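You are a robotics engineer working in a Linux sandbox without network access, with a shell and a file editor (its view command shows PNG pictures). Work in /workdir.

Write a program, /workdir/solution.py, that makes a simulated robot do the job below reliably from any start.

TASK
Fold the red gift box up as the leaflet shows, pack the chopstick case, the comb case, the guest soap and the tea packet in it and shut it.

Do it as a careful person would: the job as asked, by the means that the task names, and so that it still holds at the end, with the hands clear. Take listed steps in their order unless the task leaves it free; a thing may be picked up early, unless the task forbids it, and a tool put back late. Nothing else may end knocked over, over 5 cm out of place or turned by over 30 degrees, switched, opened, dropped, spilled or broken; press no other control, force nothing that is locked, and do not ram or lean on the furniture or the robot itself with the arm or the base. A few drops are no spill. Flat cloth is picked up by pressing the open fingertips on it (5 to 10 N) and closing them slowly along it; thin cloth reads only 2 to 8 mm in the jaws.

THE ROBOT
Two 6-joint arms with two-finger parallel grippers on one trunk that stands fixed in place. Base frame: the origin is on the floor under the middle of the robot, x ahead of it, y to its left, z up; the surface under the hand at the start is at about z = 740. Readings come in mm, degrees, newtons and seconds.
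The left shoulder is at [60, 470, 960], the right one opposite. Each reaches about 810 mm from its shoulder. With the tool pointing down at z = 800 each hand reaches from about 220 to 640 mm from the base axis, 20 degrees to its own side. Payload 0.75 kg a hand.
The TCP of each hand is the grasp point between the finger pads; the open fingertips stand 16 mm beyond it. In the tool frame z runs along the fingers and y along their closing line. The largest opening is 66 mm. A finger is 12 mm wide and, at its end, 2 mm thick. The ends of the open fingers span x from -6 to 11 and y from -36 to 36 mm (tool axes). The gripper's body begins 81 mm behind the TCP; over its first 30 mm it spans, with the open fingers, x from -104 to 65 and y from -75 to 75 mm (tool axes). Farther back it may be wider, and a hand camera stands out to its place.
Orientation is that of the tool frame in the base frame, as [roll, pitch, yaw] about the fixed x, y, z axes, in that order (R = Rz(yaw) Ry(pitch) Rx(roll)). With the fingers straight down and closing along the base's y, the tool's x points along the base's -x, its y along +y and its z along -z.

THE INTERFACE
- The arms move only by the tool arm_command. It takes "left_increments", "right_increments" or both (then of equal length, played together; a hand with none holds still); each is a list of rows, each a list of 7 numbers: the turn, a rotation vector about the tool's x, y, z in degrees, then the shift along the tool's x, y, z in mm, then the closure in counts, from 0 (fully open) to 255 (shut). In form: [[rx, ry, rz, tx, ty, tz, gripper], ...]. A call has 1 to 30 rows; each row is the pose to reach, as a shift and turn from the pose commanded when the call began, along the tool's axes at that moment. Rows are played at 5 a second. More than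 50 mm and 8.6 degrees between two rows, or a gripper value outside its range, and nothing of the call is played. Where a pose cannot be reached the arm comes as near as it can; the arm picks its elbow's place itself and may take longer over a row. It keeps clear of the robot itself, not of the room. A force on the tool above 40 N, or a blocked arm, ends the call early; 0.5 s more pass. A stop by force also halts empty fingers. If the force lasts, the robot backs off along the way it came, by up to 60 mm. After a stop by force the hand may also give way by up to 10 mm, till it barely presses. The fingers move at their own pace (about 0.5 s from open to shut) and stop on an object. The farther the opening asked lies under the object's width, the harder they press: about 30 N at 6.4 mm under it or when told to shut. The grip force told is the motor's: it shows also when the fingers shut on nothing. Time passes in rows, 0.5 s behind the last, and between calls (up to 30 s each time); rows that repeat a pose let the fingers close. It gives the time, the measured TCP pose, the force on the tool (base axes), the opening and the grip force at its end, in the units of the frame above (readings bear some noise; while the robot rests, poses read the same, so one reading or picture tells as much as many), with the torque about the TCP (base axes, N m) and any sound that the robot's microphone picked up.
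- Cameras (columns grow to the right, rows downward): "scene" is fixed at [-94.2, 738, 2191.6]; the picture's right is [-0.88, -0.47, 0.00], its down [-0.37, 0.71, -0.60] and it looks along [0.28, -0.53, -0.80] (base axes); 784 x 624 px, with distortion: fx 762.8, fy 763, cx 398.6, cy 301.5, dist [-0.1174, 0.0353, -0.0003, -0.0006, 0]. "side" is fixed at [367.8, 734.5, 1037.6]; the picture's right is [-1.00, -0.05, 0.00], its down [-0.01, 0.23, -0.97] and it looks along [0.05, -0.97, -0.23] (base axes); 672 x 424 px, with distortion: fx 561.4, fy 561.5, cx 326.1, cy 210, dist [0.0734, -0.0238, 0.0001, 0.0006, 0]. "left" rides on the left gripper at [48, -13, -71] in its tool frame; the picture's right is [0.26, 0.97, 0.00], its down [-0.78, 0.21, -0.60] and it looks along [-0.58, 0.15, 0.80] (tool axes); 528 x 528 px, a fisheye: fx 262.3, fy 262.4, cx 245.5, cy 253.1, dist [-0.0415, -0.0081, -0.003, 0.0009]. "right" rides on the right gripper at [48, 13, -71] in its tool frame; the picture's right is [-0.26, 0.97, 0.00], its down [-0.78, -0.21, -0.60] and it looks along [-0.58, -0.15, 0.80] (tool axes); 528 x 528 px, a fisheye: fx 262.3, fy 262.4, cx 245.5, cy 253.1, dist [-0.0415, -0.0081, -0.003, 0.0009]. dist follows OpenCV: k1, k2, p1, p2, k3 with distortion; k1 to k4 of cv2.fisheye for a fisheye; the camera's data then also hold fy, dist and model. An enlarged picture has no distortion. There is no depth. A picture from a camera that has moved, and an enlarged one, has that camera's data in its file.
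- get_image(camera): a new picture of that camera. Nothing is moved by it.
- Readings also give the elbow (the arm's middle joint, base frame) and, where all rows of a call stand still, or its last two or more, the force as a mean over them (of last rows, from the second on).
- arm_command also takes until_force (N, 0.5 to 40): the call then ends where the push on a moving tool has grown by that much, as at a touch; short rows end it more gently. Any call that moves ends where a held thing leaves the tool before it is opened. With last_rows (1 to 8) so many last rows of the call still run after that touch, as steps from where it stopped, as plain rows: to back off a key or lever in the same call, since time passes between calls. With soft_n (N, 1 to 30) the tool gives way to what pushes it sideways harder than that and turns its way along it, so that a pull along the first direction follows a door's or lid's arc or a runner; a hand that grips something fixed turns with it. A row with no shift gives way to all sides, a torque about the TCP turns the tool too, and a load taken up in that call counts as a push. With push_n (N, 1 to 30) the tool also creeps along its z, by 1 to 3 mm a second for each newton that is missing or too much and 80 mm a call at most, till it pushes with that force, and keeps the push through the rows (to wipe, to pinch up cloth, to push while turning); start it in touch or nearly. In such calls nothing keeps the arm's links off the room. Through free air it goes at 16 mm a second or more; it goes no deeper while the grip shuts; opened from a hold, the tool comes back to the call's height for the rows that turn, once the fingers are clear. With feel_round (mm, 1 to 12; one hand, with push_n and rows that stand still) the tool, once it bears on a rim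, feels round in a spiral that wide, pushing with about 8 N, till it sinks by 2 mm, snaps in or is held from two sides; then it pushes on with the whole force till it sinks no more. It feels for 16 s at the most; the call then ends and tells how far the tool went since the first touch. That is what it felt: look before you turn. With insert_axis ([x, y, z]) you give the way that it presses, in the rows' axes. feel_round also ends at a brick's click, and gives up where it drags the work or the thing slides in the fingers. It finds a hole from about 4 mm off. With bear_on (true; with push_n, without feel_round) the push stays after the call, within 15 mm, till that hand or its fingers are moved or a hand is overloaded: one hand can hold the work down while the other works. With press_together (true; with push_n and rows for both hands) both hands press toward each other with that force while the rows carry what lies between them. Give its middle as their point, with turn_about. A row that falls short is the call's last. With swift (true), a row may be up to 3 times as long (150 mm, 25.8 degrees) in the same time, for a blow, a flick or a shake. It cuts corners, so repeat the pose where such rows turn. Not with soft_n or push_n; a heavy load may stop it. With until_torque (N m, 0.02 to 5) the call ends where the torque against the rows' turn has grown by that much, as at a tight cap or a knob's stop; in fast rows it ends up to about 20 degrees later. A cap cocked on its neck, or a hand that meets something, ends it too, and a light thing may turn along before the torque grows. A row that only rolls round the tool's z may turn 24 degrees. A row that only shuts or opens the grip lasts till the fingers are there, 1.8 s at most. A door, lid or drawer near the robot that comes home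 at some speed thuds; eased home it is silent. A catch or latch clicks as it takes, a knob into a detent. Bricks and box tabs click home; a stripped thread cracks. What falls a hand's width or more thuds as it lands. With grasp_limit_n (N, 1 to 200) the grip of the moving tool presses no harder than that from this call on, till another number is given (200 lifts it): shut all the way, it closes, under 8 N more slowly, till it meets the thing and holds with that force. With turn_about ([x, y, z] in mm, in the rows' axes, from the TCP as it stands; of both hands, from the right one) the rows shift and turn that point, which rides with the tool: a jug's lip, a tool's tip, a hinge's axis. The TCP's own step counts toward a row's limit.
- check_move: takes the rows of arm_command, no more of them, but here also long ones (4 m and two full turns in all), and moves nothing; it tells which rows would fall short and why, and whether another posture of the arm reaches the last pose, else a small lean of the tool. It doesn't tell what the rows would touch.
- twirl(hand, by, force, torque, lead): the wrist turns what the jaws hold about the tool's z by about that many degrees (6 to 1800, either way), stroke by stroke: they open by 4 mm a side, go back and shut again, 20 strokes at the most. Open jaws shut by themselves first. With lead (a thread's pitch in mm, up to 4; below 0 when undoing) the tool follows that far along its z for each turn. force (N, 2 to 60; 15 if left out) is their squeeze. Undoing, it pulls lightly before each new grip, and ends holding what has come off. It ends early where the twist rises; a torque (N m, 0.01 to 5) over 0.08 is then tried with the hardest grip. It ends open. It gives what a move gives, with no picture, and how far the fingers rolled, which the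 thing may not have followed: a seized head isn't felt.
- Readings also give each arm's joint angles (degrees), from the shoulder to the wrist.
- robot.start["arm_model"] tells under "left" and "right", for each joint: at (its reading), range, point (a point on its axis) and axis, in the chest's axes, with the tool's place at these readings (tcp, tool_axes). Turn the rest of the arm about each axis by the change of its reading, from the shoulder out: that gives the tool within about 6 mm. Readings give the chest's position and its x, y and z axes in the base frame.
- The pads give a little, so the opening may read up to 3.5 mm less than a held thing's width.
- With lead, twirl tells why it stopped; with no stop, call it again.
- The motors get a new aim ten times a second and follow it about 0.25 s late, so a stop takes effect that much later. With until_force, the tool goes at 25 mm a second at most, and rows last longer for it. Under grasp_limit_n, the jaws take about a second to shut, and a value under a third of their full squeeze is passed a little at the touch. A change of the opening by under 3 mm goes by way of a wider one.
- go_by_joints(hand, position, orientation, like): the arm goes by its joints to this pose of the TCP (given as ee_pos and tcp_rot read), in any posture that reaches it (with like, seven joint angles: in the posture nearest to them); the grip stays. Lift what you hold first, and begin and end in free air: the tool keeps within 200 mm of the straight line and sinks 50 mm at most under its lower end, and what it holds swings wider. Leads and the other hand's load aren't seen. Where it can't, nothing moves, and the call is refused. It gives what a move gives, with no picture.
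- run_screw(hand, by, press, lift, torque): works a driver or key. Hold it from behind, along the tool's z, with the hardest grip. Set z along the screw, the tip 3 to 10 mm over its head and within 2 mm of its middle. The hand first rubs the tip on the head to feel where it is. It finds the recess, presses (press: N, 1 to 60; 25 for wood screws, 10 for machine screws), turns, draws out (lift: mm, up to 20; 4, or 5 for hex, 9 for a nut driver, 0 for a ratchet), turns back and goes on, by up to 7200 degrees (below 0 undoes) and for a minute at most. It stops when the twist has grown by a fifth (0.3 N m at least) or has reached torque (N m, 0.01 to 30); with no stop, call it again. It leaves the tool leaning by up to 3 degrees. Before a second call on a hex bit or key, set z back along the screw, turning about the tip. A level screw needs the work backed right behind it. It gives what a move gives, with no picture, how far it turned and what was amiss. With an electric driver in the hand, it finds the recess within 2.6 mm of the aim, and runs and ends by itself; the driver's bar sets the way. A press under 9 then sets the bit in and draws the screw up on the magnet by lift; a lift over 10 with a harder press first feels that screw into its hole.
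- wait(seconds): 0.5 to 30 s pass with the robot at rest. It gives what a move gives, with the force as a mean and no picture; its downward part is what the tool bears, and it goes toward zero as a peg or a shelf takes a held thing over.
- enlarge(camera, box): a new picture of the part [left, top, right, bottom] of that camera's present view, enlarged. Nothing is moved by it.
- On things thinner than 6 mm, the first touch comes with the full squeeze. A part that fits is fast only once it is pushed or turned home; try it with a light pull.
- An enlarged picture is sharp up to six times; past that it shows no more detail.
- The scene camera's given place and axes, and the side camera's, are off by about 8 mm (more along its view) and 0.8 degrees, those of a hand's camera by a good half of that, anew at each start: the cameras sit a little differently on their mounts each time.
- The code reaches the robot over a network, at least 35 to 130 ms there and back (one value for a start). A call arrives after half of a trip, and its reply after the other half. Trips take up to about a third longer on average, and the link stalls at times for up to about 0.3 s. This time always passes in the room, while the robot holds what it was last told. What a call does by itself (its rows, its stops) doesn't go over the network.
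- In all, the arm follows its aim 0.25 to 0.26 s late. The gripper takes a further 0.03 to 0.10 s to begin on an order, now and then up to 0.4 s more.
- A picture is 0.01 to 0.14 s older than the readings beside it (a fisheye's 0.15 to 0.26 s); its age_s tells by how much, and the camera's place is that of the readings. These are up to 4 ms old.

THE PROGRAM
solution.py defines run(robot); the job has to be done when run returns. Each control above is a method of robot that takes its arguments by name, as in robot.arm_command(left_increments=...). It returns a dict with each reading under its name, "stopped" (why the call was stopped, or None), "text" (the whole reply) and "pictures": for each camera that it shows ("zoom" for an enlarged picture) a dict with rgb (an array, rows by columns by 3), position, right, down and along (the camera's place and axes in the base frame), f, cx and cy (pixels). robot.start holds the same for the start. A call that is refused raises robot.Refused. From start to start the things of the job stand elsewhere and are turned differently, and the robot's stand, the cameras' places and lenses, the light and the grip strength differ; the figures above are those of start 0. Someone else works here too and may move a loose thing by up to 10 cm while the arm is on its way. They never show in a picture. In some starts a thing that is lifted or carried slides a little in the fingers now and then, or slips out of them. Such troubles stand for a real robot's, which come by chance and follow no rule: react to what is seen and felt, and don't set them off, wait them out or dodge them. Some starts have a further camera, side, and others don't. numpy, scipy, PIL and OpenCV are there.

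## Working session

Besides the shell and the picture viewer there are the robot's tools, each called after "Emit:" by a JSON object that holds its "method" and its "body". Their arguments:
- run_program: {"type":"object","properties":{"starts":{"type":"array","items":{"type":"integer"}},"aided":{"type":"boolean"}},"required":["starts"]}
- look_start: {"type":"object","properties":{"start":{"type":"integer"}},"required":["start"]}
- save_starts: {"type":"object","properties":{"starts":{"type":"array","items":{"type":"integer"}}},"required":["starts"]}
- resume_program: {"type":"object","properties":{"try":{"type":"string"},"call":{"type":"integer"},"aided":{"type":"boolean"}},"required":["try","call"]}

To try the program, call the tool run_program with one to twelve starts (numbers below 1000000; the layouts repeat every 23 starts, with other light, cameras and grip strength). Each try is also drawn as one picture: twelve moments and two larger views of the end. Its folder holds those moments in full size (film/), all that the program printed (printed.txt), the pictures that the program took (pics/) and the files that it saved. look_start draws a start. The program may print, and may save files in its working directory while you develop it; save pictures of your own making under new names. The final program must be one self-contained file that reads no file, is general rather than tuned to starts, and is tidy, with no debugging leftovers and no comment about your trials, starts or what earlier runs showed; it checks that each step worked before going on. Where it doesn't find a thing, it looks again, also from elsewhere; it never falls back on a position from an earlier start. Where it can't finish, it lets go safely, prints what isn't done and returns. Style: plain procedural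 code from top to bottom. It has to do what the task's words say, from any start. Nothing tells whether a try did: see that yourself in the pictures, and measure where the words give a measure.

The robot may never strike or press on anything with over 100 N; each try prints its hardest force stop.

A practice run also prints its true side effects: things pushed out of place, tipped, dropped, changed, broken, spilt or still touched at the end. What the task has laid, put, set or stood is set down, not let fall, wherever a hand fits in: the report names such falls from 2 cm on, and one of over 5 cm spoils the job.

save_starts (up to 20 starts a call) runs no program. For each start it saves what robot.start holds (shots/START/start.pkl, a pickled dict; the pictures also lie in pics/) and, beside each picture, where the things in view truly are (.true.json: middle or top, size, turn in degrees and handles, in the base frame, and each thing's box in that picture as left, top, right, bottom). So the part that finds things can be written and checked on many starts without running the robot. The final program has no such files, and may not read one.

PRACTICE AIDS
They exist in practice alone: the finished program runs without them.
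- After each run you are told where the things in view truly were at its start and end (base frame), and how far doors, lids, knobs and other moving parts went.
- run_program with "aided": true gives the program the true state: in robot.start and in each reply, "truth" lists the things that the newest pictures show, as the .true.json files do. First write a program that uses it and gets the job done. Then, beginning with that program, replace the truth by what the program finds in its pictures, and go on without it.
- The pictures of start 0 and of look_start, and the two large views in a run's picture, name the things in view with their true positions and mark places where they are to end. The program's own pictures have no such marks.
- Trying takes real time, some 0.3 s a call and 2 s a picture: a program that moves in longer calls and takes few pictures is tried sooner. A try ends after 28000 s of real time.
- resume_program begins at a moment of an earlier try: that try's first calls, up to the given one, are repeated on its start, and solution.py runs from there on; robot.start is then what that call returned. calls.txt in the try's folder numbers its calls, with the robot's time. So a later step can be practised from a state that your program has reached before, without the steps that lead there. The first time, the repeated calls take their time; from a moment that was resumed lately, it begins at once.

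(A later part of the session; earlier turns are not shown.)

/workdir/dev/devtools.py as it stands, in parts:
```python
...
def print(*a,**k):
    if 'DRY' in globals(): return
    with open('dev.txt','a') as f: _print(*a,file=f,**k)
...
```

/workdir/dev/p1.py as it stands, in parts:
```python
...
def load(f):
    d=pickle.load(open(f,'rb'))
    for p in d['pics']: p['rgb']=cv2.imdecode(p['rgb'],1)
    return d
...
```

```bash
cd /workdir; for s in 117 98 122; do d=runs/067_start$s; echo == $s; awk '/CHECKPOINT fold_tuck/,/CHECKPOINT close_box/' $d/dev.txt | grep -v "MOVED.* \(case\|soap\|packet\)" | cut -c1-170; done; ls runs/067_start111 | head -80 | tr '\n' ' '; cat dev/vd.py
```

```text
== 117
CHECKPOINT fold_tuck 549
[558 971s] look left n674/796 [346.8 -22.5  -1. ] err [ 1.9 -1.7  0.3] back 85/86 Lfrontear 83/90
  [562] tuck over [ 41.2  71.2 157.9] F [-6.2  3.4  4.6] tuck=111.1 lid=0.1 back=85.7? [344.0, -31.0, 741.0] -2.0 0 gap 1.0
  TRAVEL 565 fold_tuck left [  5.4 260.1 235. ] lack 5 10
[569 994s] look left n740/967 [343.8 -22.7  -1.3] err [-2.1 -1.9  0. ] back 81/86 tuck 52/52
CHECKPOINT fold_left_wing 569
  [572] follow [ 70.9 132.4 110.5] F [10.4 -2.8 -5.6] Lwing=0.7 lid=0.6? back=85.7? [344.0, -31.0, 741.0] -2.0 0 gap 0.2
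  [573] follow [ 61.9 132.2 111.7] F [ 9.2 -2.3 -5.9] Lwing=7.9 lid=0.6? back=85.7? [344.0, -31.0, 741.0] -2.0 0 gap 0.2
  [574] follow [ 50.9 124.8 115.9] F [ 9.2 -1.5 -5.5] Lwing=15.0 lid=0.6? back=85.7? [343.0, -31.0, 741.0] -1.0 0 gap 0.2
  [575] follow [ 42.  114.8 116.5] F [ 9.6 -1.7 -5.7] Lwing=18.7 lid=0.6? back=85.7? [342.0, -30.0, 741.0] -1.0 0 gap 0.2
  [576] follow [ 41.7 104.2 116.3] F [11.   0.2 -5.5] Lwing=22.7 lid=0.6? back=85.7? [339.0, -29.0, 741.0] 1.0 0 gap 0.2
  [577] follow [ 44.5  96.2 117.6] F [ 8.9  4.5 -2.6] Lwing=31.4 lid=10.9 back=85.7? [339.0, -30.0, 741.0] 1.0 0 gap 0.2
  BOXMOVED 578 fold_left_wing [339.0, -30.0, 741.0] 1.0 -> [344.0, -33.0, 741.0] -2.0 0
  [578] follow [ 57.3  89.  115.7] F [-4.  16.7  7.6] Lwing=41.0 lid=10.5 back=85.7? [344.0, -33.0, 741.0] -2.0 0 gap 0.2
  BOXMOVED 579 fold_left_wing [344.0, -33.0, 741.0] -2.0 -> [349.0, -35.0, 741.0] -5.0 0
  [579] follow [ 67.   84.2 115.6] F [-2.  18.4  8.1] Lwing=48.4 lid=10.1 back=85.7? [349.0, -35.0, 741.0] -5.0 0 gap 0.2
  [580] follow [ 73.3  81.2 115.6] F [-3.6 19.7  9.2] Lwing=52.9 lid=9.8 back=85.7? [352.0, -37.0, 741.0] -6.0 0 gap 0.2
  BOXMOVED 582 fold_left_wing [352.0, -38.0, 741.0] -6.0 -> [343.0, -35.0, 742.0] -1.0 1
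  [582] follow [ 56.1  85.4 117.8] F [10.4  3.8 -1.9] Lwing=43.2 lid=9.2 back=85.7? [343.0, -35.0, 742.0] -1.0 1 gap 0.2
  BOXMOVED 583 fold_left_wing [343.0, -35.0, 742.0] -1.0 -> [334.0, -32.0, 741.0] 4.0 0
  [583] follow [ 37.3  91.2 115.9] F [10.   0.1 -4.1] Lwing=34.0 lid=10.5 back=85.7? [334.0, -32.0, 741.0] 4.0 0 gap 0.2
  [584] follow [ 26.4 103.8 114. ] F [-5.6  2.7  2.2] Lwing=29.4 lid=10.5? back=85.7? [330.0, -31.0, 741.0] 6.0 0 gap 0.2
  [585] out [ 23.3 154.1 143.2] F [ 7.  -3.5 -5.2] Lwing=29.5 lid=10.5? back=89.3 [330.0, -31.0, 741.0] 6.0 0 gap 0.2
[589 1029s] look left n841/969 [335.9 -22.2   5.9] err [ 2.  -1.4  0.2] back 88/89 Lwing 88/?
CHECKPOINT fold_right_wing 589
[602 1056s] look right n754/909 [338.8 -22.3   4.6] err [ 2.9 -1.5 -0. ] back 89/89 Lwing 88/29
  [605] follow [  57.3 -131.7  111.1] F [10.6  1.5 -4.7] Rwing=2.2 lid=1.3? back=89.3? [334.0, -31.0, 741.0] 4.0 0 gap 0.0
  [606] follow [  47.1 -131.6  111.5] F [ 9.4  1.  -5.2] Rwing=11.7 lid=1.3? back=89.3? [334.0, -31.0, 741.0] 4.0 0 gap 0.0
  [607] follow [  36.1 -124.8  113.5] F [ 9.2  0.3 -4.2] Rwing=23.1 lid=1.3? back=89.3? [334.0, -31.0, 741.0] 4.0 0 gap 0.0
  [608] follow [  25.  -112.4  112.2] F [ 8.1  0.6 -5.1] Rwing=52.0 lid=1.3? back=89.3? [333.0, -31.0, 741.0] 3.0 0 gap 0.0
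  [609] follow [  20.  -100.6  112.7] F [ 8.6  0.2 -5.5] Rwing=81.9 lid=1.3? back=89.3? [333.0, -31.0, 741.0] 3.0 0 gap 0.0
  [610] follow [ 18.7 -85.5 112.7] F [ 7.   1.9 -5.6] Rwing=109.1 lid=1.3? back=89.3? [333.0, -31.0, 741.0] 3.0 0 gap 0.0
  [611] follow [ 23.2 -72.5 114. ] F [-0.7 -0.9  0.2] Rwing=127.9 lid=0.2 back=89.3? [333.0, -31.0, 741.0] 3.0 0 gap 0.0
  [612] follow [ 28.9 -64.5 110.5] F [-5.4 -4.6  3.1] Rwing=139.3 lid=-1.6 back=89.3? [333.0, -31.0, 741.0] 3.0 0 gap 0.0
  [613] follow [ 34.1 -60.3 111. ] F [-5.2 -4.4  2.1] Rwing=146.7 lid=-2.8 back=89.3? [334.0, -31.0, 741.0] 3.0 0 gap 0.0
  [615] follow [ 24.1 -72.9 112.5] F [ 5.6  3.9 -6.1] Rwing=124.2 lid=-2.5 back=89.3? [334.0, -31.0, 741.0] 4.0 0 gap 0.0
  [616] follow [ 18.8 -89.2 112.8] F [-5.3 -3.   3.1] Rwing=100.5 lid=-2.5? back=89.3? [334.0, -31.0, 741.0] 4.0 0 gap 0.0
  [617] follow [  22.2 -111.3  111.8] F [-6.5 -1.8  2.2] Rwing=88.0 lid=-2.5? back=89.3? [334.0, -31.0, 741.0] 4.0 0 gap 0.0
  [618] out [  22.7 -164.4  141.1] F [ 7.3  2.3 -4.2] Rwing=87.9 lid=-2.5? back=89.2 [334.0, -31.0, 741.0] 4.0 0 gap 0.0
[622 1090s] look right n748/876 [338.7 -22.4   4.4] err [ 2.8 -1.5 -0.3] back 89/89 Lwing 88/29 Rwing 89/?
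CHECKPOINT close_box 622
== 98
CHECKPOINT fold_tuck 537
[546 994s] look left n641/795 [349.4 -33.7   0.5] err [ 2.4 -2.5 -0.2] back 86/86 Lfrontear 83/90
  [550] tuck over [ 37.5  71.9 159.2] F [-4.9  3.5  3.9] tuck=108.9 lid=2.2 back=85.7? [348.0, -28.0, 741.0] 1.0 0 gap 0.8
[557 1016s] look left n694/808 [349.6 -33.7   0.7] err [ 2.6 -2.5 -0. ] back 86/86 tuck 52/51
CHECKPOINT fold_left_wing 557
  [560] follow [ 60.6 133.3 110.5] F [ 9.3 -4.1 -6.1] Lwing=6.6 lid=1.0? back=85.7? [348.0, -28.0, 741.0] 1.0 0 gap 0.0
  [561] follow [ 52.  132.5 112.7] F [ 9.4 -2.6  0.1] Lwing=14.1 lid=1.0? back=85.7? [348.0, -28.0, 741.0] 1.0 0 gap 0.0
  [562] follow [ 40.  124.  113.6] F [ 8.9 -1.3 -6.4] Lwing=32.3 lid=1.0? back=85.7? [347.0, -28.0, 741.0] 1.0 0 gap 0.0
  [563] follow [ 30.6 112.4 113.2] F [ 7.4 -2.8 -5.1] Lwing=58.6 lid=1.0? back=85.7? [347.0, -28.0, 741.0] 2.0 0 gap 0.0
  [564] follow [ 24.2 100.5 113.6] F [ 7.8 -3.9 -5.7] Lwing=84.1 lid=1.0? back=85.7? [347.0, -28.0, 741.0] 2.0 0 gap 0.0
  [565] follow [ 23.9  86.  113.8] F [ 6.7 -3.  -7. ] Lwing=108.2 lid=1.0? back=85.7? [347.0, -28.0, 741.0] 2.0 0 gap 0.0
  [566] follow [ 28.7  70.5 115.6] F [-4.4  5.9  1.9] Lwing=128.8 lid=1.3 back=85.7? [347.0, -28.0, 741.0] 2.0 0 gap 0.0
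  [567] follow [ 33.6  65.6 114.1] F [-4.6  6.   3.3] Lwing=137.0 lid=0.1 back=85.7? [347.0, -28.0, 741.0] 2.0 0 gap 0.0
  [568] follow [ 38.7  59.4 112.1] F [-4.7  5.3  3.9] Lwing=144.6 lid=-2.5 back=85.7? [347.0, -28.0, 741.0] 2.0 0 gap 0.0
  [570] follow [ 26.7  74.8 114.2] F [ 5.4 -5.6 -7.2] Lwing=119.6 lid=-2.2 back=85.7? [347.0, -28.0, 741.0] 1.0 0 gap 0.0
  [571] follow [ 24.1  88.6 114.3] F [ 4.9 -4.4 -5.7] Lwing=101.1 lid=-2.2? back=85.7? [347.0, -28.0, 741.0] 1.0 0 gap 0.0
  [572] follow [ 28.7 109.4 112.7] F [-6.5  2.6  2.8] Lwing=86.8 lid=-2.2? back=85.7? [347.0, -28.0, 741.0] 1.0 0 gap 0.0
  [573] out [ 27.4 164.8 141.1] F [ 7.  -3.6 -5.1] Lwing=86.7 lid=-2.2? back=85.7 [347.0, -28.0, 741.0] 1.0 0 gap 0.0
[577 1051s] look left n740/855 [348.9 -33.8   1. ] err [ 2.9 -2.7  0.3] back 86/86 Lwing 88/?
CHECKPOINT fold_right_wing 577
[590 1078s] look right n748/856 [348.7 -33.    1. ] err [ 2.7 -2.8  0.2] back 86/86
  [593] follow [  64.3 -132.4  109.2] F [ 8.4  0.8 -5.5] Rwing=3.8 lid=-0.9? back=85.6? [347.0, -28.0, 741.0] 1.0 0 gap 0.0
  [594] follow [  51.7 -130.7  113.7] F [ 9.   1.3 -4.4] Rwing=13.1 lid=-0.9? back=85.6? [346.0, -28.0, 741.0] 1.0 0 gap 0.0
  [595] follow [  41.2 -125.4  114.3] F [ 8.6  0.2 -5.2] Rwing=24.9 lid=-0.9? back=85.6? [346.0, -28.0, 741.0] 1.0 0 gap 0.0
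  [596] follow [  30.9 -112.7  113.7] F [ 7.9  0.4 -5.7] Rwing=54.8 lid=-0.9? back=85.6? [346.0, -28.0, 741.0] 1.0 0 gap 0.0
  [597] follow [ 25.1 -98.8 115.3] F [ 8.1 -0.4 -6.5] Rwing=86.7 lid=-0.9? back=85.6? [345.0, -28.0, 741.0] 0.0 0 gap 0.0
  [598] follow [ 23.6 -85.8 114.3] F [ 6.6  0.8 -5.2] Rwing=109.8 lid=-0.9? back=85.6? [345.0, -28.0, 741.0] 0.0 0 gap 0.0
  [599] follow [ 29.6 -71.3 113.4] F [-2.8 -2.9  2.2] Rwing=130.2 lid=0.9 back=85.6? [345.0, -28.0, 741.0] 0.0 0 gap 0.0
  [600] follow [ 34.1 -65.8 113.4] F [-4.5 -4.1  2.7] Rwing=138.9 lid=-0.2 back=85.6? [345.0, -28.0, 741.0] 1.0 0 gap 0.0
  [601] follow [ 38.5 -59.2 112.7] F [-5.8 -3.7  3.6] Rwing=145.6 lid=-2.8 back=85.6? [346.0, -28.0, 741.0] 1.0 0 gap 0.0
  [603] follow [ 27.9 -72.4 111.4] F [ 4.7  3.3 -5.7] Rwing=124.2 lid=-2.3 back=85.6? [346.0, -28.0, 741.0] 1.0 0 gap 0.0
  [604] follow [ 26.  -88.8 114.8] F [ 0.2  0.9 -5.5] Rwing=102.5 lid=-2.3? back=85.6? [346.0, -28.0, 741.0] 1.0 0 gap 0.0
  [605] follow [  27.2 -111.8  115.2] F [-5.5 -1.5  3.1] Rwing=87.7 lid=-2.3? back=85.6? [346.0, -28.0, 741.0] 1.0 0 gap 0.0
  [606] out [  26.5 -166.8  142.3] F [ 7.3  2.2 -5.1] Rwing=87.7 lid=-2.3? back=85.6 [346.0, -28.0, 741.0] 1.0 0 gap 0.0
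[610 1113s] look right n771/877 [348.  -33.7   0.3] err [ 3.  -2.5 -0.4] back 86/86 Rwing 89/?
CHECKPOINT close_box 610
== 122
CHECKPOINT fold_tuck 570
[579 1036s] look left n628/736 [354.1 -22.4  -2.1] err [ 1.4 -2.5  0.8] back 85/86
  [583] tuck over [ 41.   71.7 158.2] F [-6.2  4.6  6. ] tuck=109.7 lid=1.5 back=85.6? [357.0, -24.0, 741.0] -2.0 0 gap 0.5
[590 1058s] look left n708/826 [355.6 -22.8  -2.4] err [ 1.8 -2.9  0.4] back 85/86 tuck 50/50
CHECKPOINT fold_left_wing 590
  [593] follow [ 64.8 132.8 112.4] F [10.9 -2.7 -4.4] Lwing=3.5 lid=1.0? back=85.6? [357.0, -24.0, 741.0] -2.0 0 gap 0.0
  [594] follow [ 56.  132.7 112.9] F [10.  -2.4 -5.1] Lwing=10.1 lid=1.0? back=85.6? [357.0, -24.0, 741.0] -2.0 0 gap 0.0
  [595] follow [ 44.2 124.9 113.1] F [10.4 -1.2 -5. ] Lwing=23.5 lid=1.0? back=85.6? [357.0, -24.0, 741.0] -2.0 0 gap 0.0
  [596] follow [ 32.8 112.2 113.5] F [10.3 -1.5 -6.4] Lwing=54.4 lid=1.0? back=85.6? [356.0, -24.0, 741.0] -2.0 0 gap 0.0
  [597] follow [ 27.8 101.1 114.2] F [ 8.6 -2.5 -5.4] Lwing=82.2 lid=1.0? back=85.6? [356.0, -23.0, 741.0] -2.0 0 gap 0.0
  [598] follow [ 25.5  84.7 115. ] F [ 8.  -2.1 -6.1] Lwing=112.2 lid=1.0? back=85.6? [356.0, -23.0, 741.0] -2.0 0 gap 0.0
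  [599] follow [ 29.7  72.3 113. ] F [-5.6  5.4  3.3] Lwing=129.3 lid=1.7 back=85.6? [356.0, -23.0, 741.0] -2.0 0 gap 0.0
  [600] follow [ 37.9  64.9 113.4] F [-6.   5.8  2.7] Lwing=141.7 lid=-1.4 back=85.6? [356.0, -23.0, 741.0] -2.0 0 gap 0.0
  [601] follow [ 40.9  59.8 113.4] F [-6.2  5.4  3.2] Lwing=146.9 lid=-3.0 back=85.6? [356.0, -23.0, 741.0] -2.0 0 gap 0.0
  [603] follow [ 30.6  70.3 115.3] F [ 6.  -5.9 -6.3] Lwing=127.2 lid=-2.6 back=85.6? [356.0, -24.0, 741.0] -2.0 0 gap 0.0
  [604] follow [ 27.5  90.4 116. ] F [ 7.3 -4.7 -6.7] Lwing=100.6 lid=-2.6? back=85.6? [356.0, -24.0, 741.0] -2.0 0 gap 0.0
  [605] follow [ 28.2 111.5 112.2] F [-7.2  2.3  3. ] Lwing=88.6 lid=-2.6? back=85.6? [356.0, -24.0, 741.0] -2.0 0 gap 0.0
  [606] out [ 30.4 165.8 142.7] F [ 7.7 -3.3 -4.8] Lwing=88.6 lid=-2.6? back=85.6 [356.0, -24.0, 741.0] -2.0 0 gap 0.0
[610 1094s] look left n694/826 [354.5 -22.4  -1.9] err [ 1.8 -2.5  1. ] back 85/86 Lwing 88/?
CHECKPOINT fold_right_wing 610
[623 1121s] look right n806/964 [354.6 -22.1  -2. ] err [ 1.9 -3.3  0.8] back 86/86
  [626] follow [  63.5 -131.8  109.3] F [ 7.9  1.9 -4.8] Rwing=4.4 lid=-0.7? back=85.6? [356.0, -23.0, 741.0] -2.0 0 gap 0.2
  [627] follow [  53.9 -131.4  112.9] F [ 9.1  1.2 -6.3] Rwing=11.3 lid=-0.7? back=85.6? [355.0, -23.0, 741.0] -2.0 0 gap 0.2
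  [628] follow [  43.1 -124.5  114.8] F [ 9.3  0.8 -5.8] Rwing=20.7 lid=-0.7? back=85.6? [354.0, -23.0, 741.0] -3.0 0 gap 0.2
  [629] follow [  30.  -111.6  114. ] F [ 8.9  1.5 -5.9] Rwing=55.2 lid=-0.7? back=85.6? [354.0, -23.0, 741.0] -3.0 0 gap 0.2
  [630] follow [  26.8 -100.7  114.5] F [ 8.9  2.2 -5.5] Rwing=81.5 lid=-0.7? back=85.6? [354.0, -23.0, 741.0] -3.0 0 gap 0.2
  [631] follow [ 23.9 -85.2 114.1] F [ 6.6  0.8 -5.6] Rwing=109.8 lid=-0.7? back=85.6? [354.0, -23.0, 741.0] -3.0 0 gap 0.2
  [632] follow [ 29.1 -72.6 113.7] F [-4.2 -4.2  3.2] Rwing=129.5 lid=1.7 back=85.6? [354.0, -23.0, 741.0] -3.0 0 gap 0.2
  [633] follow [ 35.4 -64.6 113. ] F [-5.4 -4.9  3. ] Rwing=141.0 lid=-0.7 back=85.6? [354.0, -23.0, 741.0] -3.0 0 gap 0.2
  [634] follow [ 40.6 -60.3 113.5] F [-4.5 -4.4  2.6] Rwing=147.4 lid=-2.9 back=85.6? [354.0, -23.0, 741.0] -3.0 0 gap 0.2
  [636] follow [ 29.3 -73.8 114.4] F [ 5.4  4.7 -6.2] Rwing=123.8 lid=-2.4 back=85.6? [354.0, -23.0, 741.0] -3.0 0 gap 0.2
  [637] follow [ 25.  -89.2 114.6] F [ 5.1  4.  -6. ] Rwing=101.2 lid=-2.4? back=85.6? [354.0, -23.0, 741.0] -3.0 0 gap 0.2
  [638] follow [  27.8 -110.7  114.2] F [-5.3 -2.1  3.1] Rwing=88.5 lid=-2.4? back=85.6? [354.0, -23.0, 741.0] -3.0 0 gap 0.2
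  [639] out [  27.6 -163.8  142.9] F [ 6.3  3.2 -5.1] Rwing=88.4 lid=-2.4? back=85.6 [354.0, -23.0, 741.0] -3.0 0 gap 0.2
[643 1156s] look right n828/963 [353.1 -22.3  -3. ] err [ 2.3 -3.4  0.9] back 86/86 Rwing 89/?
CHECKPOINT close_box 643
blind.pkl calls.txt cp_bring_near.pkl cp_clear_the_way.pkl cp_close_box.pkl cp_crease_back.pkl cp_crease_front.pkl cp_fold_left_ears.pkl cp_fold_left_wing.pkl cp_fold_right_ears.pkl cp_fold_right_wing.pkl cp_fold_tuck.pkl cp_lock_left_side.pkl cp_lock_right_side.pkl cp_pack_things.pkl cp_place_blank.pkl cp_raise_back.pkl cp_raise_front.pkl cp_raise_left_flap.pkl cp_raise_right_flap.pkl dev.txt dump_0142.pkl dump_0155.pkl dump_0162.pkl dump_0187.pkl dump_0218.pkl dump_0249.pkl dump_0262.pkl dump_0275.pkl dump_0287.pkl dump_0297.pkl dump_0305.pkl dump_0316.pkl dump_0329.pkl dump_0354.pkl dump_0373.pkl dump_0395.pkl dump_0401.pkl dump_0411.pkl dump_0422.pkl dump_0441.pkl dump_0464.pkl dump_0474.pkl dump_0495.pkl dump_0516.pkl dump_0537.pkl dump_0568.pkl dump_0577.pkl dump_0588.pkl dump_0608.pkl dump_0621.pkl dump_0641.pkl dump_0649.pkl dump_0667.pkl dump_0675.pkl dump_0682.pkl dump_0687.pkl film film.png item_0095.pkl item_0107.pkl item_0110.pkl item_0122.pkl item_0126.pkl item_0138.pkl item_0477.pkl item_0499.pkl item_0519.pkl item_0540.pkl item_0549.pkl item_0552.pkl log.pkl pics printed.txt solution.py survey_0091.pkl """vd.py run:call:index ... -> pics/v.png"""
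import cv2,numpy as np,pickle,glob,sys
ims=[]; H=int(sys.argv[1])
for a in sys.argv[2:]:
    r,n,i=a.split(':'); fs=sorted(glob.glob('/workdir/runs/*%s/dump_*.pkl'%r)); fs=[f for f in fs if f.split('/')[3]==fs[-1].split('/')[3]]
    f=min(fs,key=lambda f:abs(int(f[-8:-4])-int(n))); d=pickle.load(open(f,'rb'))
    im=cv2.imdecode(d['pics'][int(i)]['rgb'],1)[:,:,::-1]; im=cv2.resize((255*(im/255.)**0.7).astype(np.uint8),(int(H*im.shape[1]/im.shape[0]),H),interpolation=cv2.INTER_AREA)
    cv2.putText(im,'%s %s'%(r,f[-8:-4]),(5,20),0,.6,(0,255,255),2); ims.append(im)
rows=[[]]
for im in ims:
    if sum(i.shape[1] for i in rows[-1])+im.shape[1]>1700: rows.append([])
    rows[-1].append(im)
rows=[np.hstack(r) for r in rows]; W=max(r.shape[1] for r in rows)
cv2.imwrite('/workdir/pics/v.png',np.vstack([np.pad(r,((0,0),(0,W-r.shape[1]),(0,0))) for r in rows]))
```

```bash
cd /workdir; python3 dev/vd.py 520 067_start111:588:0 067_start111:588:1 067_start111:608:0 067_start111:608:1 067_start117:589:1; cat dev/devtools.py | head -150; ls runs/067_start111/pics | tail; ls runs/067_start117/pics | tail -4
```

```text
# ---- dev only
import pickle, json, os, time
np.set_printoptions(precision=1, suppress=True, linewidth=200)
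OVERRIDE=False
def short(n): return n.replace('left ','L').replace('right ','R').replace(' ','')
class Counting:
    def __init__(s, robot): s.r=robot; s.n=0; s.start=robot.start; s.Refused=robot.Refused; s.truth={}; s.log=[]; s.eat(robot.start)
    def eat(s, r):
        for t in r.get('truth') or []:
            o=s.truth.get(t['name'])
            if o and 'centre' in t and 'now' not in t:
                d=np.linalg.norm(np.subtract(o['centre'],t['centre']))
                if t['name'] not in ('red gift box','knurled post') and d>4 and not STATE.get('carrying'): print('  MOVED',s.n,t['name'],o['centre'],o.get('yaw'),'->',t['centre'],t.get('yaw'))
                if t['name']=='red gift box' and (d>5 or abs(t['yaw']-o['yaw'])>2 or t['tilt']>2) and not STATE.get('mark','').startswith(('crease ','place_blank')): print('  BOXMOVED',s.n,STATE.get('mark'),o['centre'],o['yaw']+90,'->',t['centre'],t['yaw']+90,t['tilt'])
            s.truth[t['name'].replace('red gift box ','').replace(' wall','').replace('lid wing','wing').replace(' flap','')]=dict(t,n=s.n)
    def __getattr__(s, k):
        f=getattr(s.r,k)
        def g(**kw):
            s.n+=1; r=f(**kw); s.eat(r)
            if 'left_force' in r:
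                old=STATE['reply']; STATE['reply']=r
                with open('log.pkl','ab') as fh: pickle.dump((s.n,k,{h:dict(sent=ARM[h]['sent'],aim=ARM[h]['aim'],heading=ARM[h]['heading'],q=read_joints(h),F=r[h+'_force'],T=r[h+'_ft_torque'],gap=r[h+'_finger_gap']) for h in SIDE}),fh)
                STATE['reply']=old
            if r.get('stopped'): print('STOPPED', s.n, r['stopped'])
            for l in r['text'].split('\n'):
                if 'sound' in l or 'heard' in l or 'click' in l or 'short' in l: print('  TEXT', s.n, l)
            return r
        return g
def tbox():
    b=STATE['robot'].truth.get('red gift box'); return vec(*b['centre'][:2],b['yaw']+90) if b else np.full(3,np.nan)
def truth(label='', names=None):
    R=STATE['robot']; T=R.truth; b=T.get('red gift box')
    s=' '.join('%s=%.0f%s'%(short(n),t['now'],'' if t['n']>=R.n-1 else '?') for n,t in sorted(T.items()) if 'now' in t and (abs(t['now'])>1.5))
    print('[%d %.0fs] %s |'%(R.n,STATE['reply']['clock'],label), b and (b['centre'],b['yaw']+90,b['tilt']), s)
def checkpoint(name):
    R=STATE['robot']
    pickle.dump(dict(ARM=ARM,BOX=BOX,LYING=LYING,PARK=PARK,BLOCKED=BLOCKED,STATE={k:v for k,v in STATE.items() if k not in ('robot','reply')},n=R.n,truth=R.truth,start={'pictures':R.start['pictures']}),open('cp_%s.pkl'%name,'wb')); print('CHECKPOINT',name,R.n)
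def restore(robot,path):
    d=pickle.load(open(path,'rb')); R=Counting(robot); begin(R); R.n=d['n']; R.truth=d['truth']; R.start=d['start']; r=STATE['reply']
    [ARM[h].update(d['ARM'][h]) for h in SIDE]; BOX.update(d['BOX']); LYING.update(d['LYING']); PARK.update(d['PARK']); STATE.update(d['STATE']); STATE['robot']=R
    STATE['reply']=r if 'left_force' in r else R.wait(seconds=0.5)
def ang(name): return STATE['robot'].truth.get(name,{}).get('now')
def blend(name=None,to=None): STATE['blend']=name and (name,BOX.get(name,0),to)
def dry_clicks():
    if 'DRY' in globals(): STATE['clicks']=2
def packed(pics):
    out=[]
    for p in pics:
        p={a:b for a,b in p.items() if a not in ('red','green','evidence','colours')}; p['rgb']=cv2.imencode('.png',p['rgb'],[cv2.IMWRITE_PNG_COMPRESSION,1])[1]; out.append(p)
    return out
def save(kind,pics,**k):
    R=STATE['robot']
    pickle.dump(dict(mark=STATE.get('phase'),pics=packed(pics),BOX=dict(BOX),LYING=dict(LYING),truth=R.truth,n=R.n,frame=STATE.get('frame'),q={h:read_joints(h) for h in SIDE},ARM={h:{k:ARM[h].get(k) for k in ('offset','shift','mount','grip')} for h in SIDE},**k),open('%s_%04d.pkl'%(kind,R.n),'wb'))
def dump(label,hand=None):
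    if 'DRY' in globals(): return
    save('dump',[zoom(at(30,0,50),270)]+([take(hand)] if hand else [take('scene'),take('left'),take('right')]),label=label); truth(label)
def calibrated(pictures):
    STATE['frame']=box_place()-tbox(); print('frame',STATE['frame'],'views',[len(ARM[h]['views']) for h in SIDE],'park',PARK['left'])
    for h in SIDE: print('  ',h,ARM[h]['offset'],ARM[h]['shift'])
    pickle.dump({h:ARM[h]['blind'] for h in SIDE},open('blind.pkl','wb')); save('survey',pictures)
def looked(pictures,loose,before,x,agreed):
    R=STATE['robot']; T=R.truth; b=dict(zip(BOX,x)); save('dump',pictures,label='look',loose=loose,before=before,x=x)
    fresh=lambda n: n in T and T[n]['n']>=R.n-3
    print('[%d %.0fs] look %s n%d/%d'%(R.n,STATE['reply']['clock'],pictures[-1]['camera'],agreed.sum(),len(agreed)),x[:3],'err',x[:3]-tbox()-STATE['frame'],' '.join('%s %.0f/%s'%(short(n),b[n],'%.0f'%T[n]['now'] if fresh(n) else '?') for n in BOX if n in loose or (fresh(n) and abs(T[n]['now']-b[n])>6)))
    for n in loose:
        if OVERRIDE and fresh(n) and abs(T[n]['now']-BOX[n])>6 and 'top' not in n: print('  OVERRIDE',n); BOX[n]=T[n]['now']
def found_item(name,pictures,score,ratio,place):
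    t=STATE['robot'].truth.get(name); e=place-vec(*t['centre'][:2],t['yaw'])-STATE['frame'] if t else np.zeros(3); e[2]=(e[2]+90)%180-90; e[:2]=e[:2]@rot(Z,place[2])[:2,:2]
    print('  [%d] find %s %d pics %.2f %.2f'%(STATE['robot'].n,name,len(pictures),score,ratio),place,'err',e)
    if len(pictures)<4: save('item',pictures,name=name,place=place)
def travelled(hand,p,least,rows):
    if least>=5: (_print if 'DRY' in globals() else print)('  TRAVEL',STATE['robot'].n,STATE.get('mark'),hand,in_box(p),'lack %.0f'%least,rows and len(rows))
_print=print
def print(*a,**k):
    if 'DRY' in globals(): return
    with open('dev.txt','a') as f: _print(*a,file=f,**k)
def mark(name): STATE['mark']=name
def boot(robot):
    if RESUME: restore(robot,RESUME)
    else: begin(Counting(robot))
def rep(l,hand,*names):
    T=STATE['robot'].truth; b=T.get('red gift box',dict(centre=0,yaw=0,tilt=0)); r=STATE['reply']
    print('  [%d] %s'%(STATE['robot'].n,l),in_box(tip(hand)[0]),'F',rot(Z,-BOX['yaw'])@r[hand+'_force'],' '.join('%s=%s%s'%(short(n),ang(n),'' if T.get(n,{}).get('n',0)>=STATE['robot'].n else '?') for n in names),b['centre'],b['yaw']+90,b['tilt'],'gap',r[hand+'_finger_gap'])
def repf(l,hand): rep(l,hand,*[hand+' '+n for n in ('outer','top','inner')])
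def phase(name):
    """checkpoint; True if the phase is to be run"""
    global SKIP
    if SKIP and name!=SKIP: return False
    if not SKIP and 'DRY' not in globals() and name!='take_bearings': checkpoint(name)
    SKIP=None; mark(name); STATE['phase']=name; return True
def at_call(n):
    """after boot from a checkpoint: take the commanded state of a later call"""
    with open(os.path.dirname(RESUME)+'/log.pkl','rb') as f:
        while True:
            m,k,d=pickle.load(f)
            if m==n: break
    for h in SIDE: ARM[h].update(sent=d[h]['sent'],aim=d[h]['aim'],heading=d[h]['heading'])
    STATE['robot'].n=n
SABOTAGE=set()
def sabotage(k):
    if k in SABOTAGE: SABOTAGE.remove(k); raise Stopped('sabotage '+k)
732_right.json
732_right.png
738_zoom.json
738_zoom.png
739_right.json
739_right.png
743_zoom.json
743_zoom.png
744_left.json
744_left.png
722_zoom.json
722_zoom.png
723_left.json
723_left.png
```

View /workdir/pics/v.png

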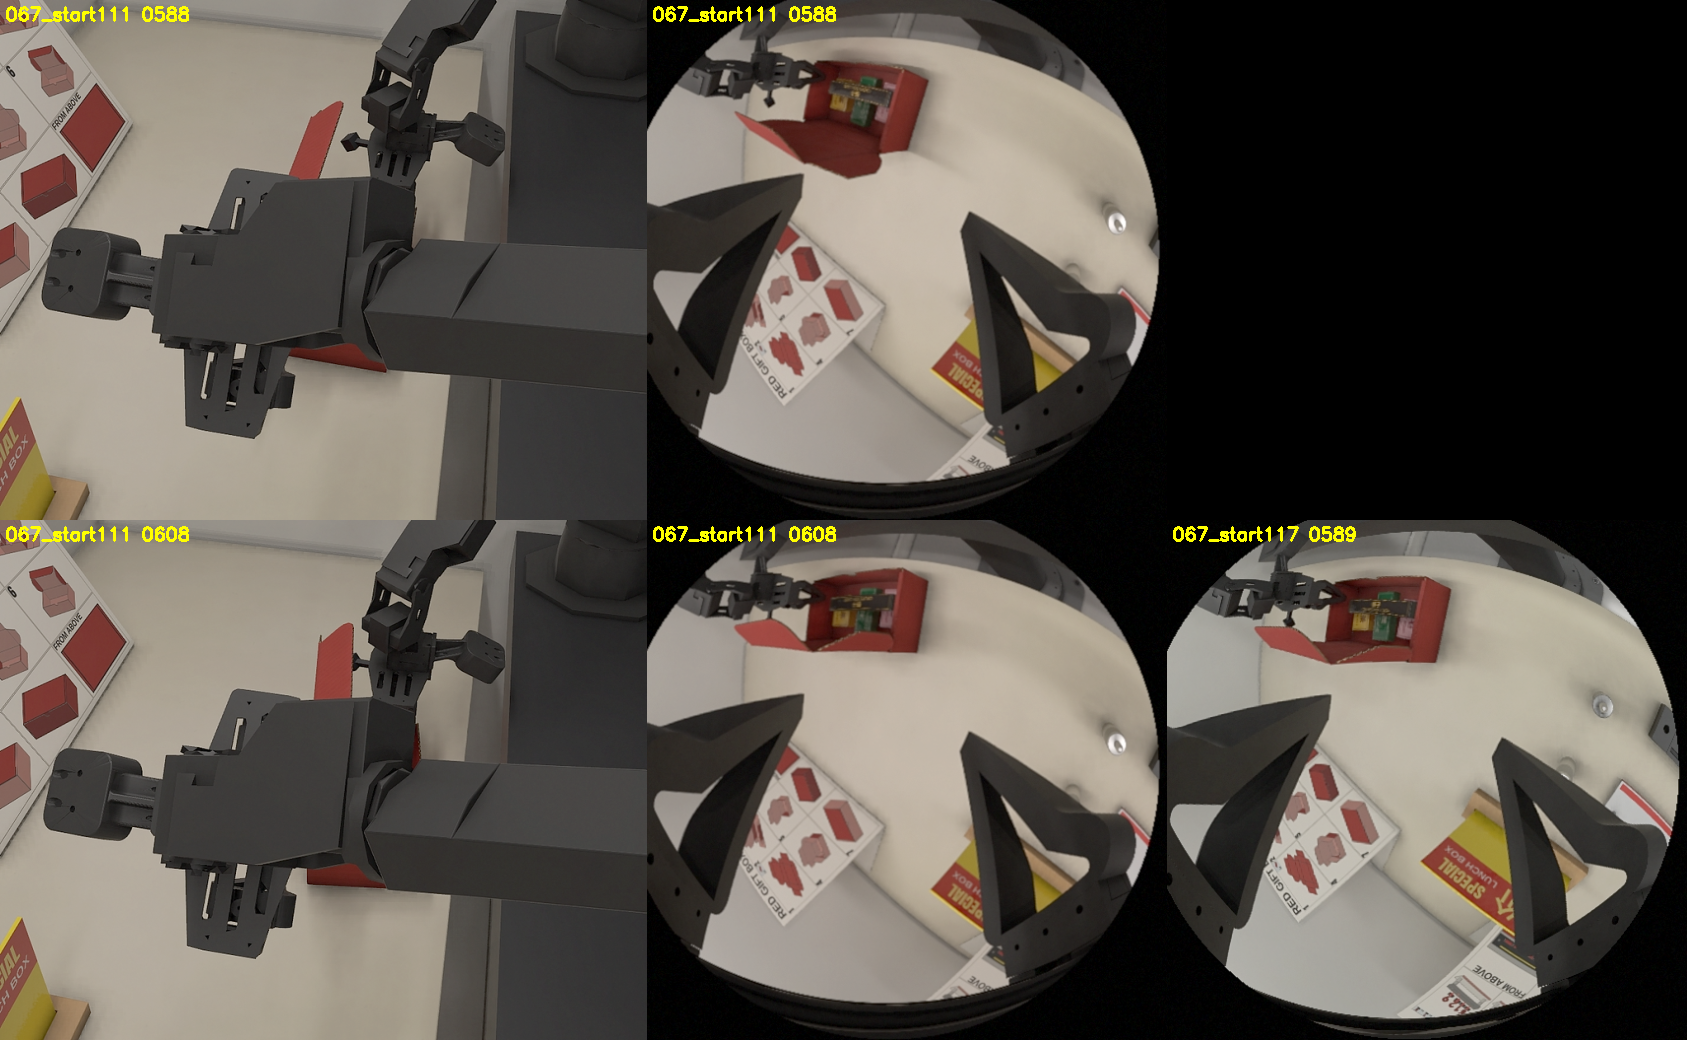

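```bash
cd /workdir; cat > dev/w1.py <<'E'
import pickle,glob,sys,numpy as np
for d in sorted(glob.glob('/workdir/runs/06[4-7]_start*')):
    try: c=pickle.load(open(d+'/cp_fold_left_wing.pkl','rb'))
    except Exception as e: continue
    T=c['truth']
    tr=[l for l in open(d+'/dev.txt') if 'follow' in l and 'wing=' in l]
    def seq(k): 
        return ' '.join('%3.0f'%float(l.split(k+'=')[1].split()[0].rstrip('?')) for l in [l for l in tr if k+'=' in l][:5])
    print(d[14:],' '.join('%s=%5.1f'%(n.replace('left ','L').replace('right ','R').replace(' ','')[:5],T[n]['now']) for n in ('back','lid','left outer','left top','left inner','left back ear','left wing','right outer','right back ear')),'|',seq('Lwing'),'|',seq('Rwing'))
E
python3 dev/w1.py; sed -n 1,250p src/b_arm.py | sed -n '/^def follow/,/^def set_grip/p'
```

```text
064_start85 back= 85.5 lid=  3.6 Loute= 89.5 Ltop= 90.3 Linne= 89.8 Lback= 89.5 Lwing= -1.4 Route= 90.0 Rback= 89.6 |   2  11  22  43  89 |   7  12  24  55  84
064_start89 back= 85.4 lid=  0.9 Loute= 89.5 Ltop= 89.7 Linne= 90.4 Lback= 89.5 Lwing= -1.4 Route= 89.6 Rback= 89.5 |   4  12  24  57  86 |   5  13  24  55  85
064_start91 back= 85.8 lid=  0.5 Loute= 89.5 Ltop= 90.5 Linne= 89.7 Lback= 89.5 Lwing= -1.4 Route= 90.0 Rback= 89.6 |   3  11  19  36  78 |   4  12  25  54  82
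065_start81 back= 85.8 lid=  1.4 Loute= 89.5 Ltop= 91.6 Linne= 88.6 Lback= 89.5 Lwing= -1.4 Route= 89.9 Rback= 89.5 |   5  12  27  59  86 |   4  13  26  56  83
065_start82 back= 85.6 lid= -1.3 Loute= 89.5 Ltop= 92.2 Linne= 87.9 Lback= 89.5 Lwing= -1.4 Route= 90.0 Rback= 89.6 |   3  10  17  22  50 |   5  13  27  55  84
065_start83 back= 85.7 lid=  1.2 Loute= 89.5 Ltop= 90.0 Linne= 90.1 Lback= 89.5 Lwing= -3.4 Route= 89.8 Rback= 89.5 |   3  12  31  58  83 |   4  12  20  50  80
065_start86 back= 85.4 lid=  0.8 Loute= 89.5 Ltop= 90.1 Linne= 90.0 Lback= 89.5 Lwing= -1.4 Route= 90.0 Rback= 89.6 |   3   9  19  40  88 |   3  12  20  48  85
065_start89 back= 84.6 lid=  1.3 Loute= 89.5 Ltop= 91.8 Linne= 88.3 Lback= 89.5 Lwing= -2.3 Route= 90.0 Rback= 89.6 |   5  12  26  61  85 |   5  13  25  55  84
065_start90 back= 85.9 lid=  1.2 Loute= 89.5 Ltop= 90.0 Linne= 90.1 Lback= 89.5 Lwing= -1.4 Route= 89.8 Rback= 89.5 |   2   9  18  33  74 |   4  11  22  50  82
065_start92 back= 85.7 lid=  1.4 Loute= 89.5 Ltop= 91.2 Linne= 89.0 Lback= 89.5 Lwing= -2.4 Route= 89.8 Rback= 89.5 |   5  13  28  57  87 |   4  12  24  56  80
065_start94 back= 85.7 lid=  0.8 Loute= 89.5 Ltop= 92.3 Linne= 87.9 Lback= 89.5 Lwing= -1.4 Route= 90.0 Rback= 89.6 |   4  11  20  55  84 |   5  12  24  55  82
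065_start95 back= 85.8 lid=  0.4 Loute= 89.5 Ltop= 91.0 Linne= 89.1 Lback= 89.5 Lwing= -1.4 Route= 90.1 Rback= 89.6 |   3  10  18  35  80 |   5  13  27  58  82
065_start97 back= 85.8 lid=  1.4 Loute= 89.5 Ltop= 92.1 Linne= 87.4 Lback= 89.5 Lwing= -1.4 Route= 89.9 Rback= 89.5 |   6  13  26  56  86 |   5  12  28  57  86
066_start100 back= 85.7 lid=  0.9 Loute= 89.5 Ltop= 90.1 Linne= 90.0 Lback= 89.5 Lwing= -1.4 Route= 90.0 Rback= 89.6 |   5  12  23  54  85 |   4  13  29  59  84
066_start101 back= 85.0 lid=  1.5 Loute= 89.5 Ltop= 89.9 Linne= 90.3 Lback= 89.5 Lwing= -1.4 Route= 90.0 Rback= 89.6 |   2   9  20  53  84 |   3  12  23  50  85
066_start102 back= 85.5 lid=  1.3 Loute= 89.5 Ltop= 93.1 Linne= 87.0 Lback= 89.5 Lwing= -1.4 Route= 90.0 Rback= 89.6 |   6  13  31  59  85 |   6  12  30  55  85
066_start81 back= 85.6 lid=  1.4 Loute= 89.5 Ltop= 92.2 Linne= 88.0 Lback= 89.5 Lwing= -1.4 Route= 89.9 Rback= 89.5 |   4  11  25  56  85 |   5  13  29  55  80
066_start84 back= 85.8 lid=  1.1 Loute= 89.5 Ltop= 92.3 Linne= 87.9 Lback= 89.5 Lwing= -1.4 Route= 90.0 Rback= 89.6 |   5  13  30  57  88 |   4  12  28  55  84
066_start93 back= 84.9 lid=  0.7 Loute= 89.5 Ltop= 88.8 Linne= 91.4 Lback= 89.5 Lwing= -1.4 Route= 89.9 Rback= 89.5 |   3  11  23  55  85 |   5  12  24  56  84
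067_start108 back= 85.8 lid=  1.3 Loute= 89.5 Ltop= 90.7 Linne= 89.4 Lback= 89.5 Lwing= -1.4 Route= 89.9 Rback= 89.5 |   5  12  29  55  86 |   5  13  29  53  84
067_start111 back= 85.6 lid=  2.8 Loute= 89.5 Ltop= 90.4 Linne= 89.7 Lback= 89.5 Lwing= -2.3 Route= 89.9 Rback= 89.5 |   5  11  20  33  34 |   6  12  23  52  81
067_start115 back= 85.3 lid=  0.8 Loute= 89.5 Ltop= 91.6 Linne= 88.6 Lback= 89.5 Lwing= -3.3 Route= 90.0 Rback= 89.6 |   4  13  25  59  87 |   4  12  24  56  85
067_start117 back= 85.7 lid=  0.6 Loute= 89.5 Ltop= 90.9 Linne= 89.2 Lback= 89.5 Lwing= -1.4 Route= 90.0 Rback= 89.6 |   1   8  15  19  23 |   2  12  23  52  82
067_start119 back= 85.7 lid=  1.1 Loute= 89.5 Ltop= 91.2 Linne= 88.9 Lback= 89.5 Lwing= -1.4 Route= 90.0 Rback= 89.5 |   3  12  26  54  86 |   4  12  30  55  86
067_start120 back= 85.7 lid=  2.1 Loute= 89.5 Ltop= 90.3 Linne= 89.8 Lback= 89.5 Lwing= -1.4 Route= 90.0 Rback= 89.6 |   4  13  25  57  85 |   5  12  25  47  85
067_start122 back= 85.6 lid=  1.0 Loute= 89.5 Ltop= 89.8 Linne= 90.3 Lback= 89.5 Lwing= -1.4 Route= 90.0 Rback= 89.6 |   4  10  24  54  82 |   4  11  21  55  82
067_start126 back= 85.4 lid=  1.0 Loute= 89.5 Ltop= 90.7 Linne= 89.5 Lback= 89.5 Lwing= -1.4 Route= 90.0 Rback= 89.6 |   4  12  27  57  85 |   5  12  28  56  85
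067_start128 back= 85.6 lid=  2.6 Loute= 89.5 Ltop= 91.6 Linne= 88.6 Lback= 89.5 Lwing= -1.4 Route= 89.9 Rback= 89.5 |   3  12  27  58  85 |   4  13  27  55  85
067_start133 back= 85.4 lid=  2.4 Loute= 89.5 Ltop= 90.8 Linne= 89.3 Lback= 89.5 Lwing= -1.4 Route= 90.0 Rback= 89.6 |   3  12  24  55  87 |   5  13  24  54  82
067_start137 back= 85.8 lid=  0.4 Loute= 89.5 Ltop= 91.5 Linne= 88.7 Lback= 89.5 Lwing= -1.4 Route= 90.0 Rback= 89.6 |   4  11  21  40  92 |   5  14  29  57  85
067_start98 back= 85.7 lid=  1.0 Loute= 89.5 Ltop= 90.6 Linne= 89.5 Lback= 89.5 Lwing= -1.4 Route= 90.0 Rback= 89.6 |   7  14  32  59  84 |   4  13  25  55  87
def follow(hand, poses, speed):
    """Lead the fingertips through the poses against a load, making up each time for the lag that shows."""
    for p, R in poses:
        lag = aim(hand)[0] - tip(hand)[0]
        move(hand, [(p + lag * min(1, 16 / (np.linalg.norm(lag) + 1e-9)), R)], speed)
        rep('follow', hand, *STATE.get('watch', ()))  #dev


def even_rows(hand, poses):
    """Joint rows from here through the poses with all joints turning evenly; None if one is out of reach."""
    rows = [ARM[hand]['aim']]
    for p, R in poses:
        q = joints_for(hand, p, R)
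        if q is None:
            return None
        count = max(np.abs(q - rows[-1]).max() / 7.5, np.linalg.norm(p - tip_at(hand, rows[-1])[0]) / 30)
        rows.extend([*np.linspace(rows[-1], q, int(count) + 2)[1:], q])
    return rows


def swing(hand, p, R, grip):
    """Go to a pose high over the table, turning the wrist as far as that takes."""
    rows = even_rows(hand, [(p, R)])
    if rows is None:
        raise Failed('the %s hand cannot reach %s' % (hand, np.round(p)))
    play({hand: rows[1:]}, {hand: grip})


def move_both(paths, speed=120, grips=None):
    play({hand: plan(hand, poses, speed) for hand, poses in paths.items()}, grips)


def move_together(paths, speed):
    """Both hands set out and arrive at the same time."""
    count = max(len(plan(hand, poses, speed)) for hand, poses in paths.items())
    play({hand: plan(hand, poses, speed, count) for hand, poses in paths.items()})


def set_grip(hand, grip, **options):
```

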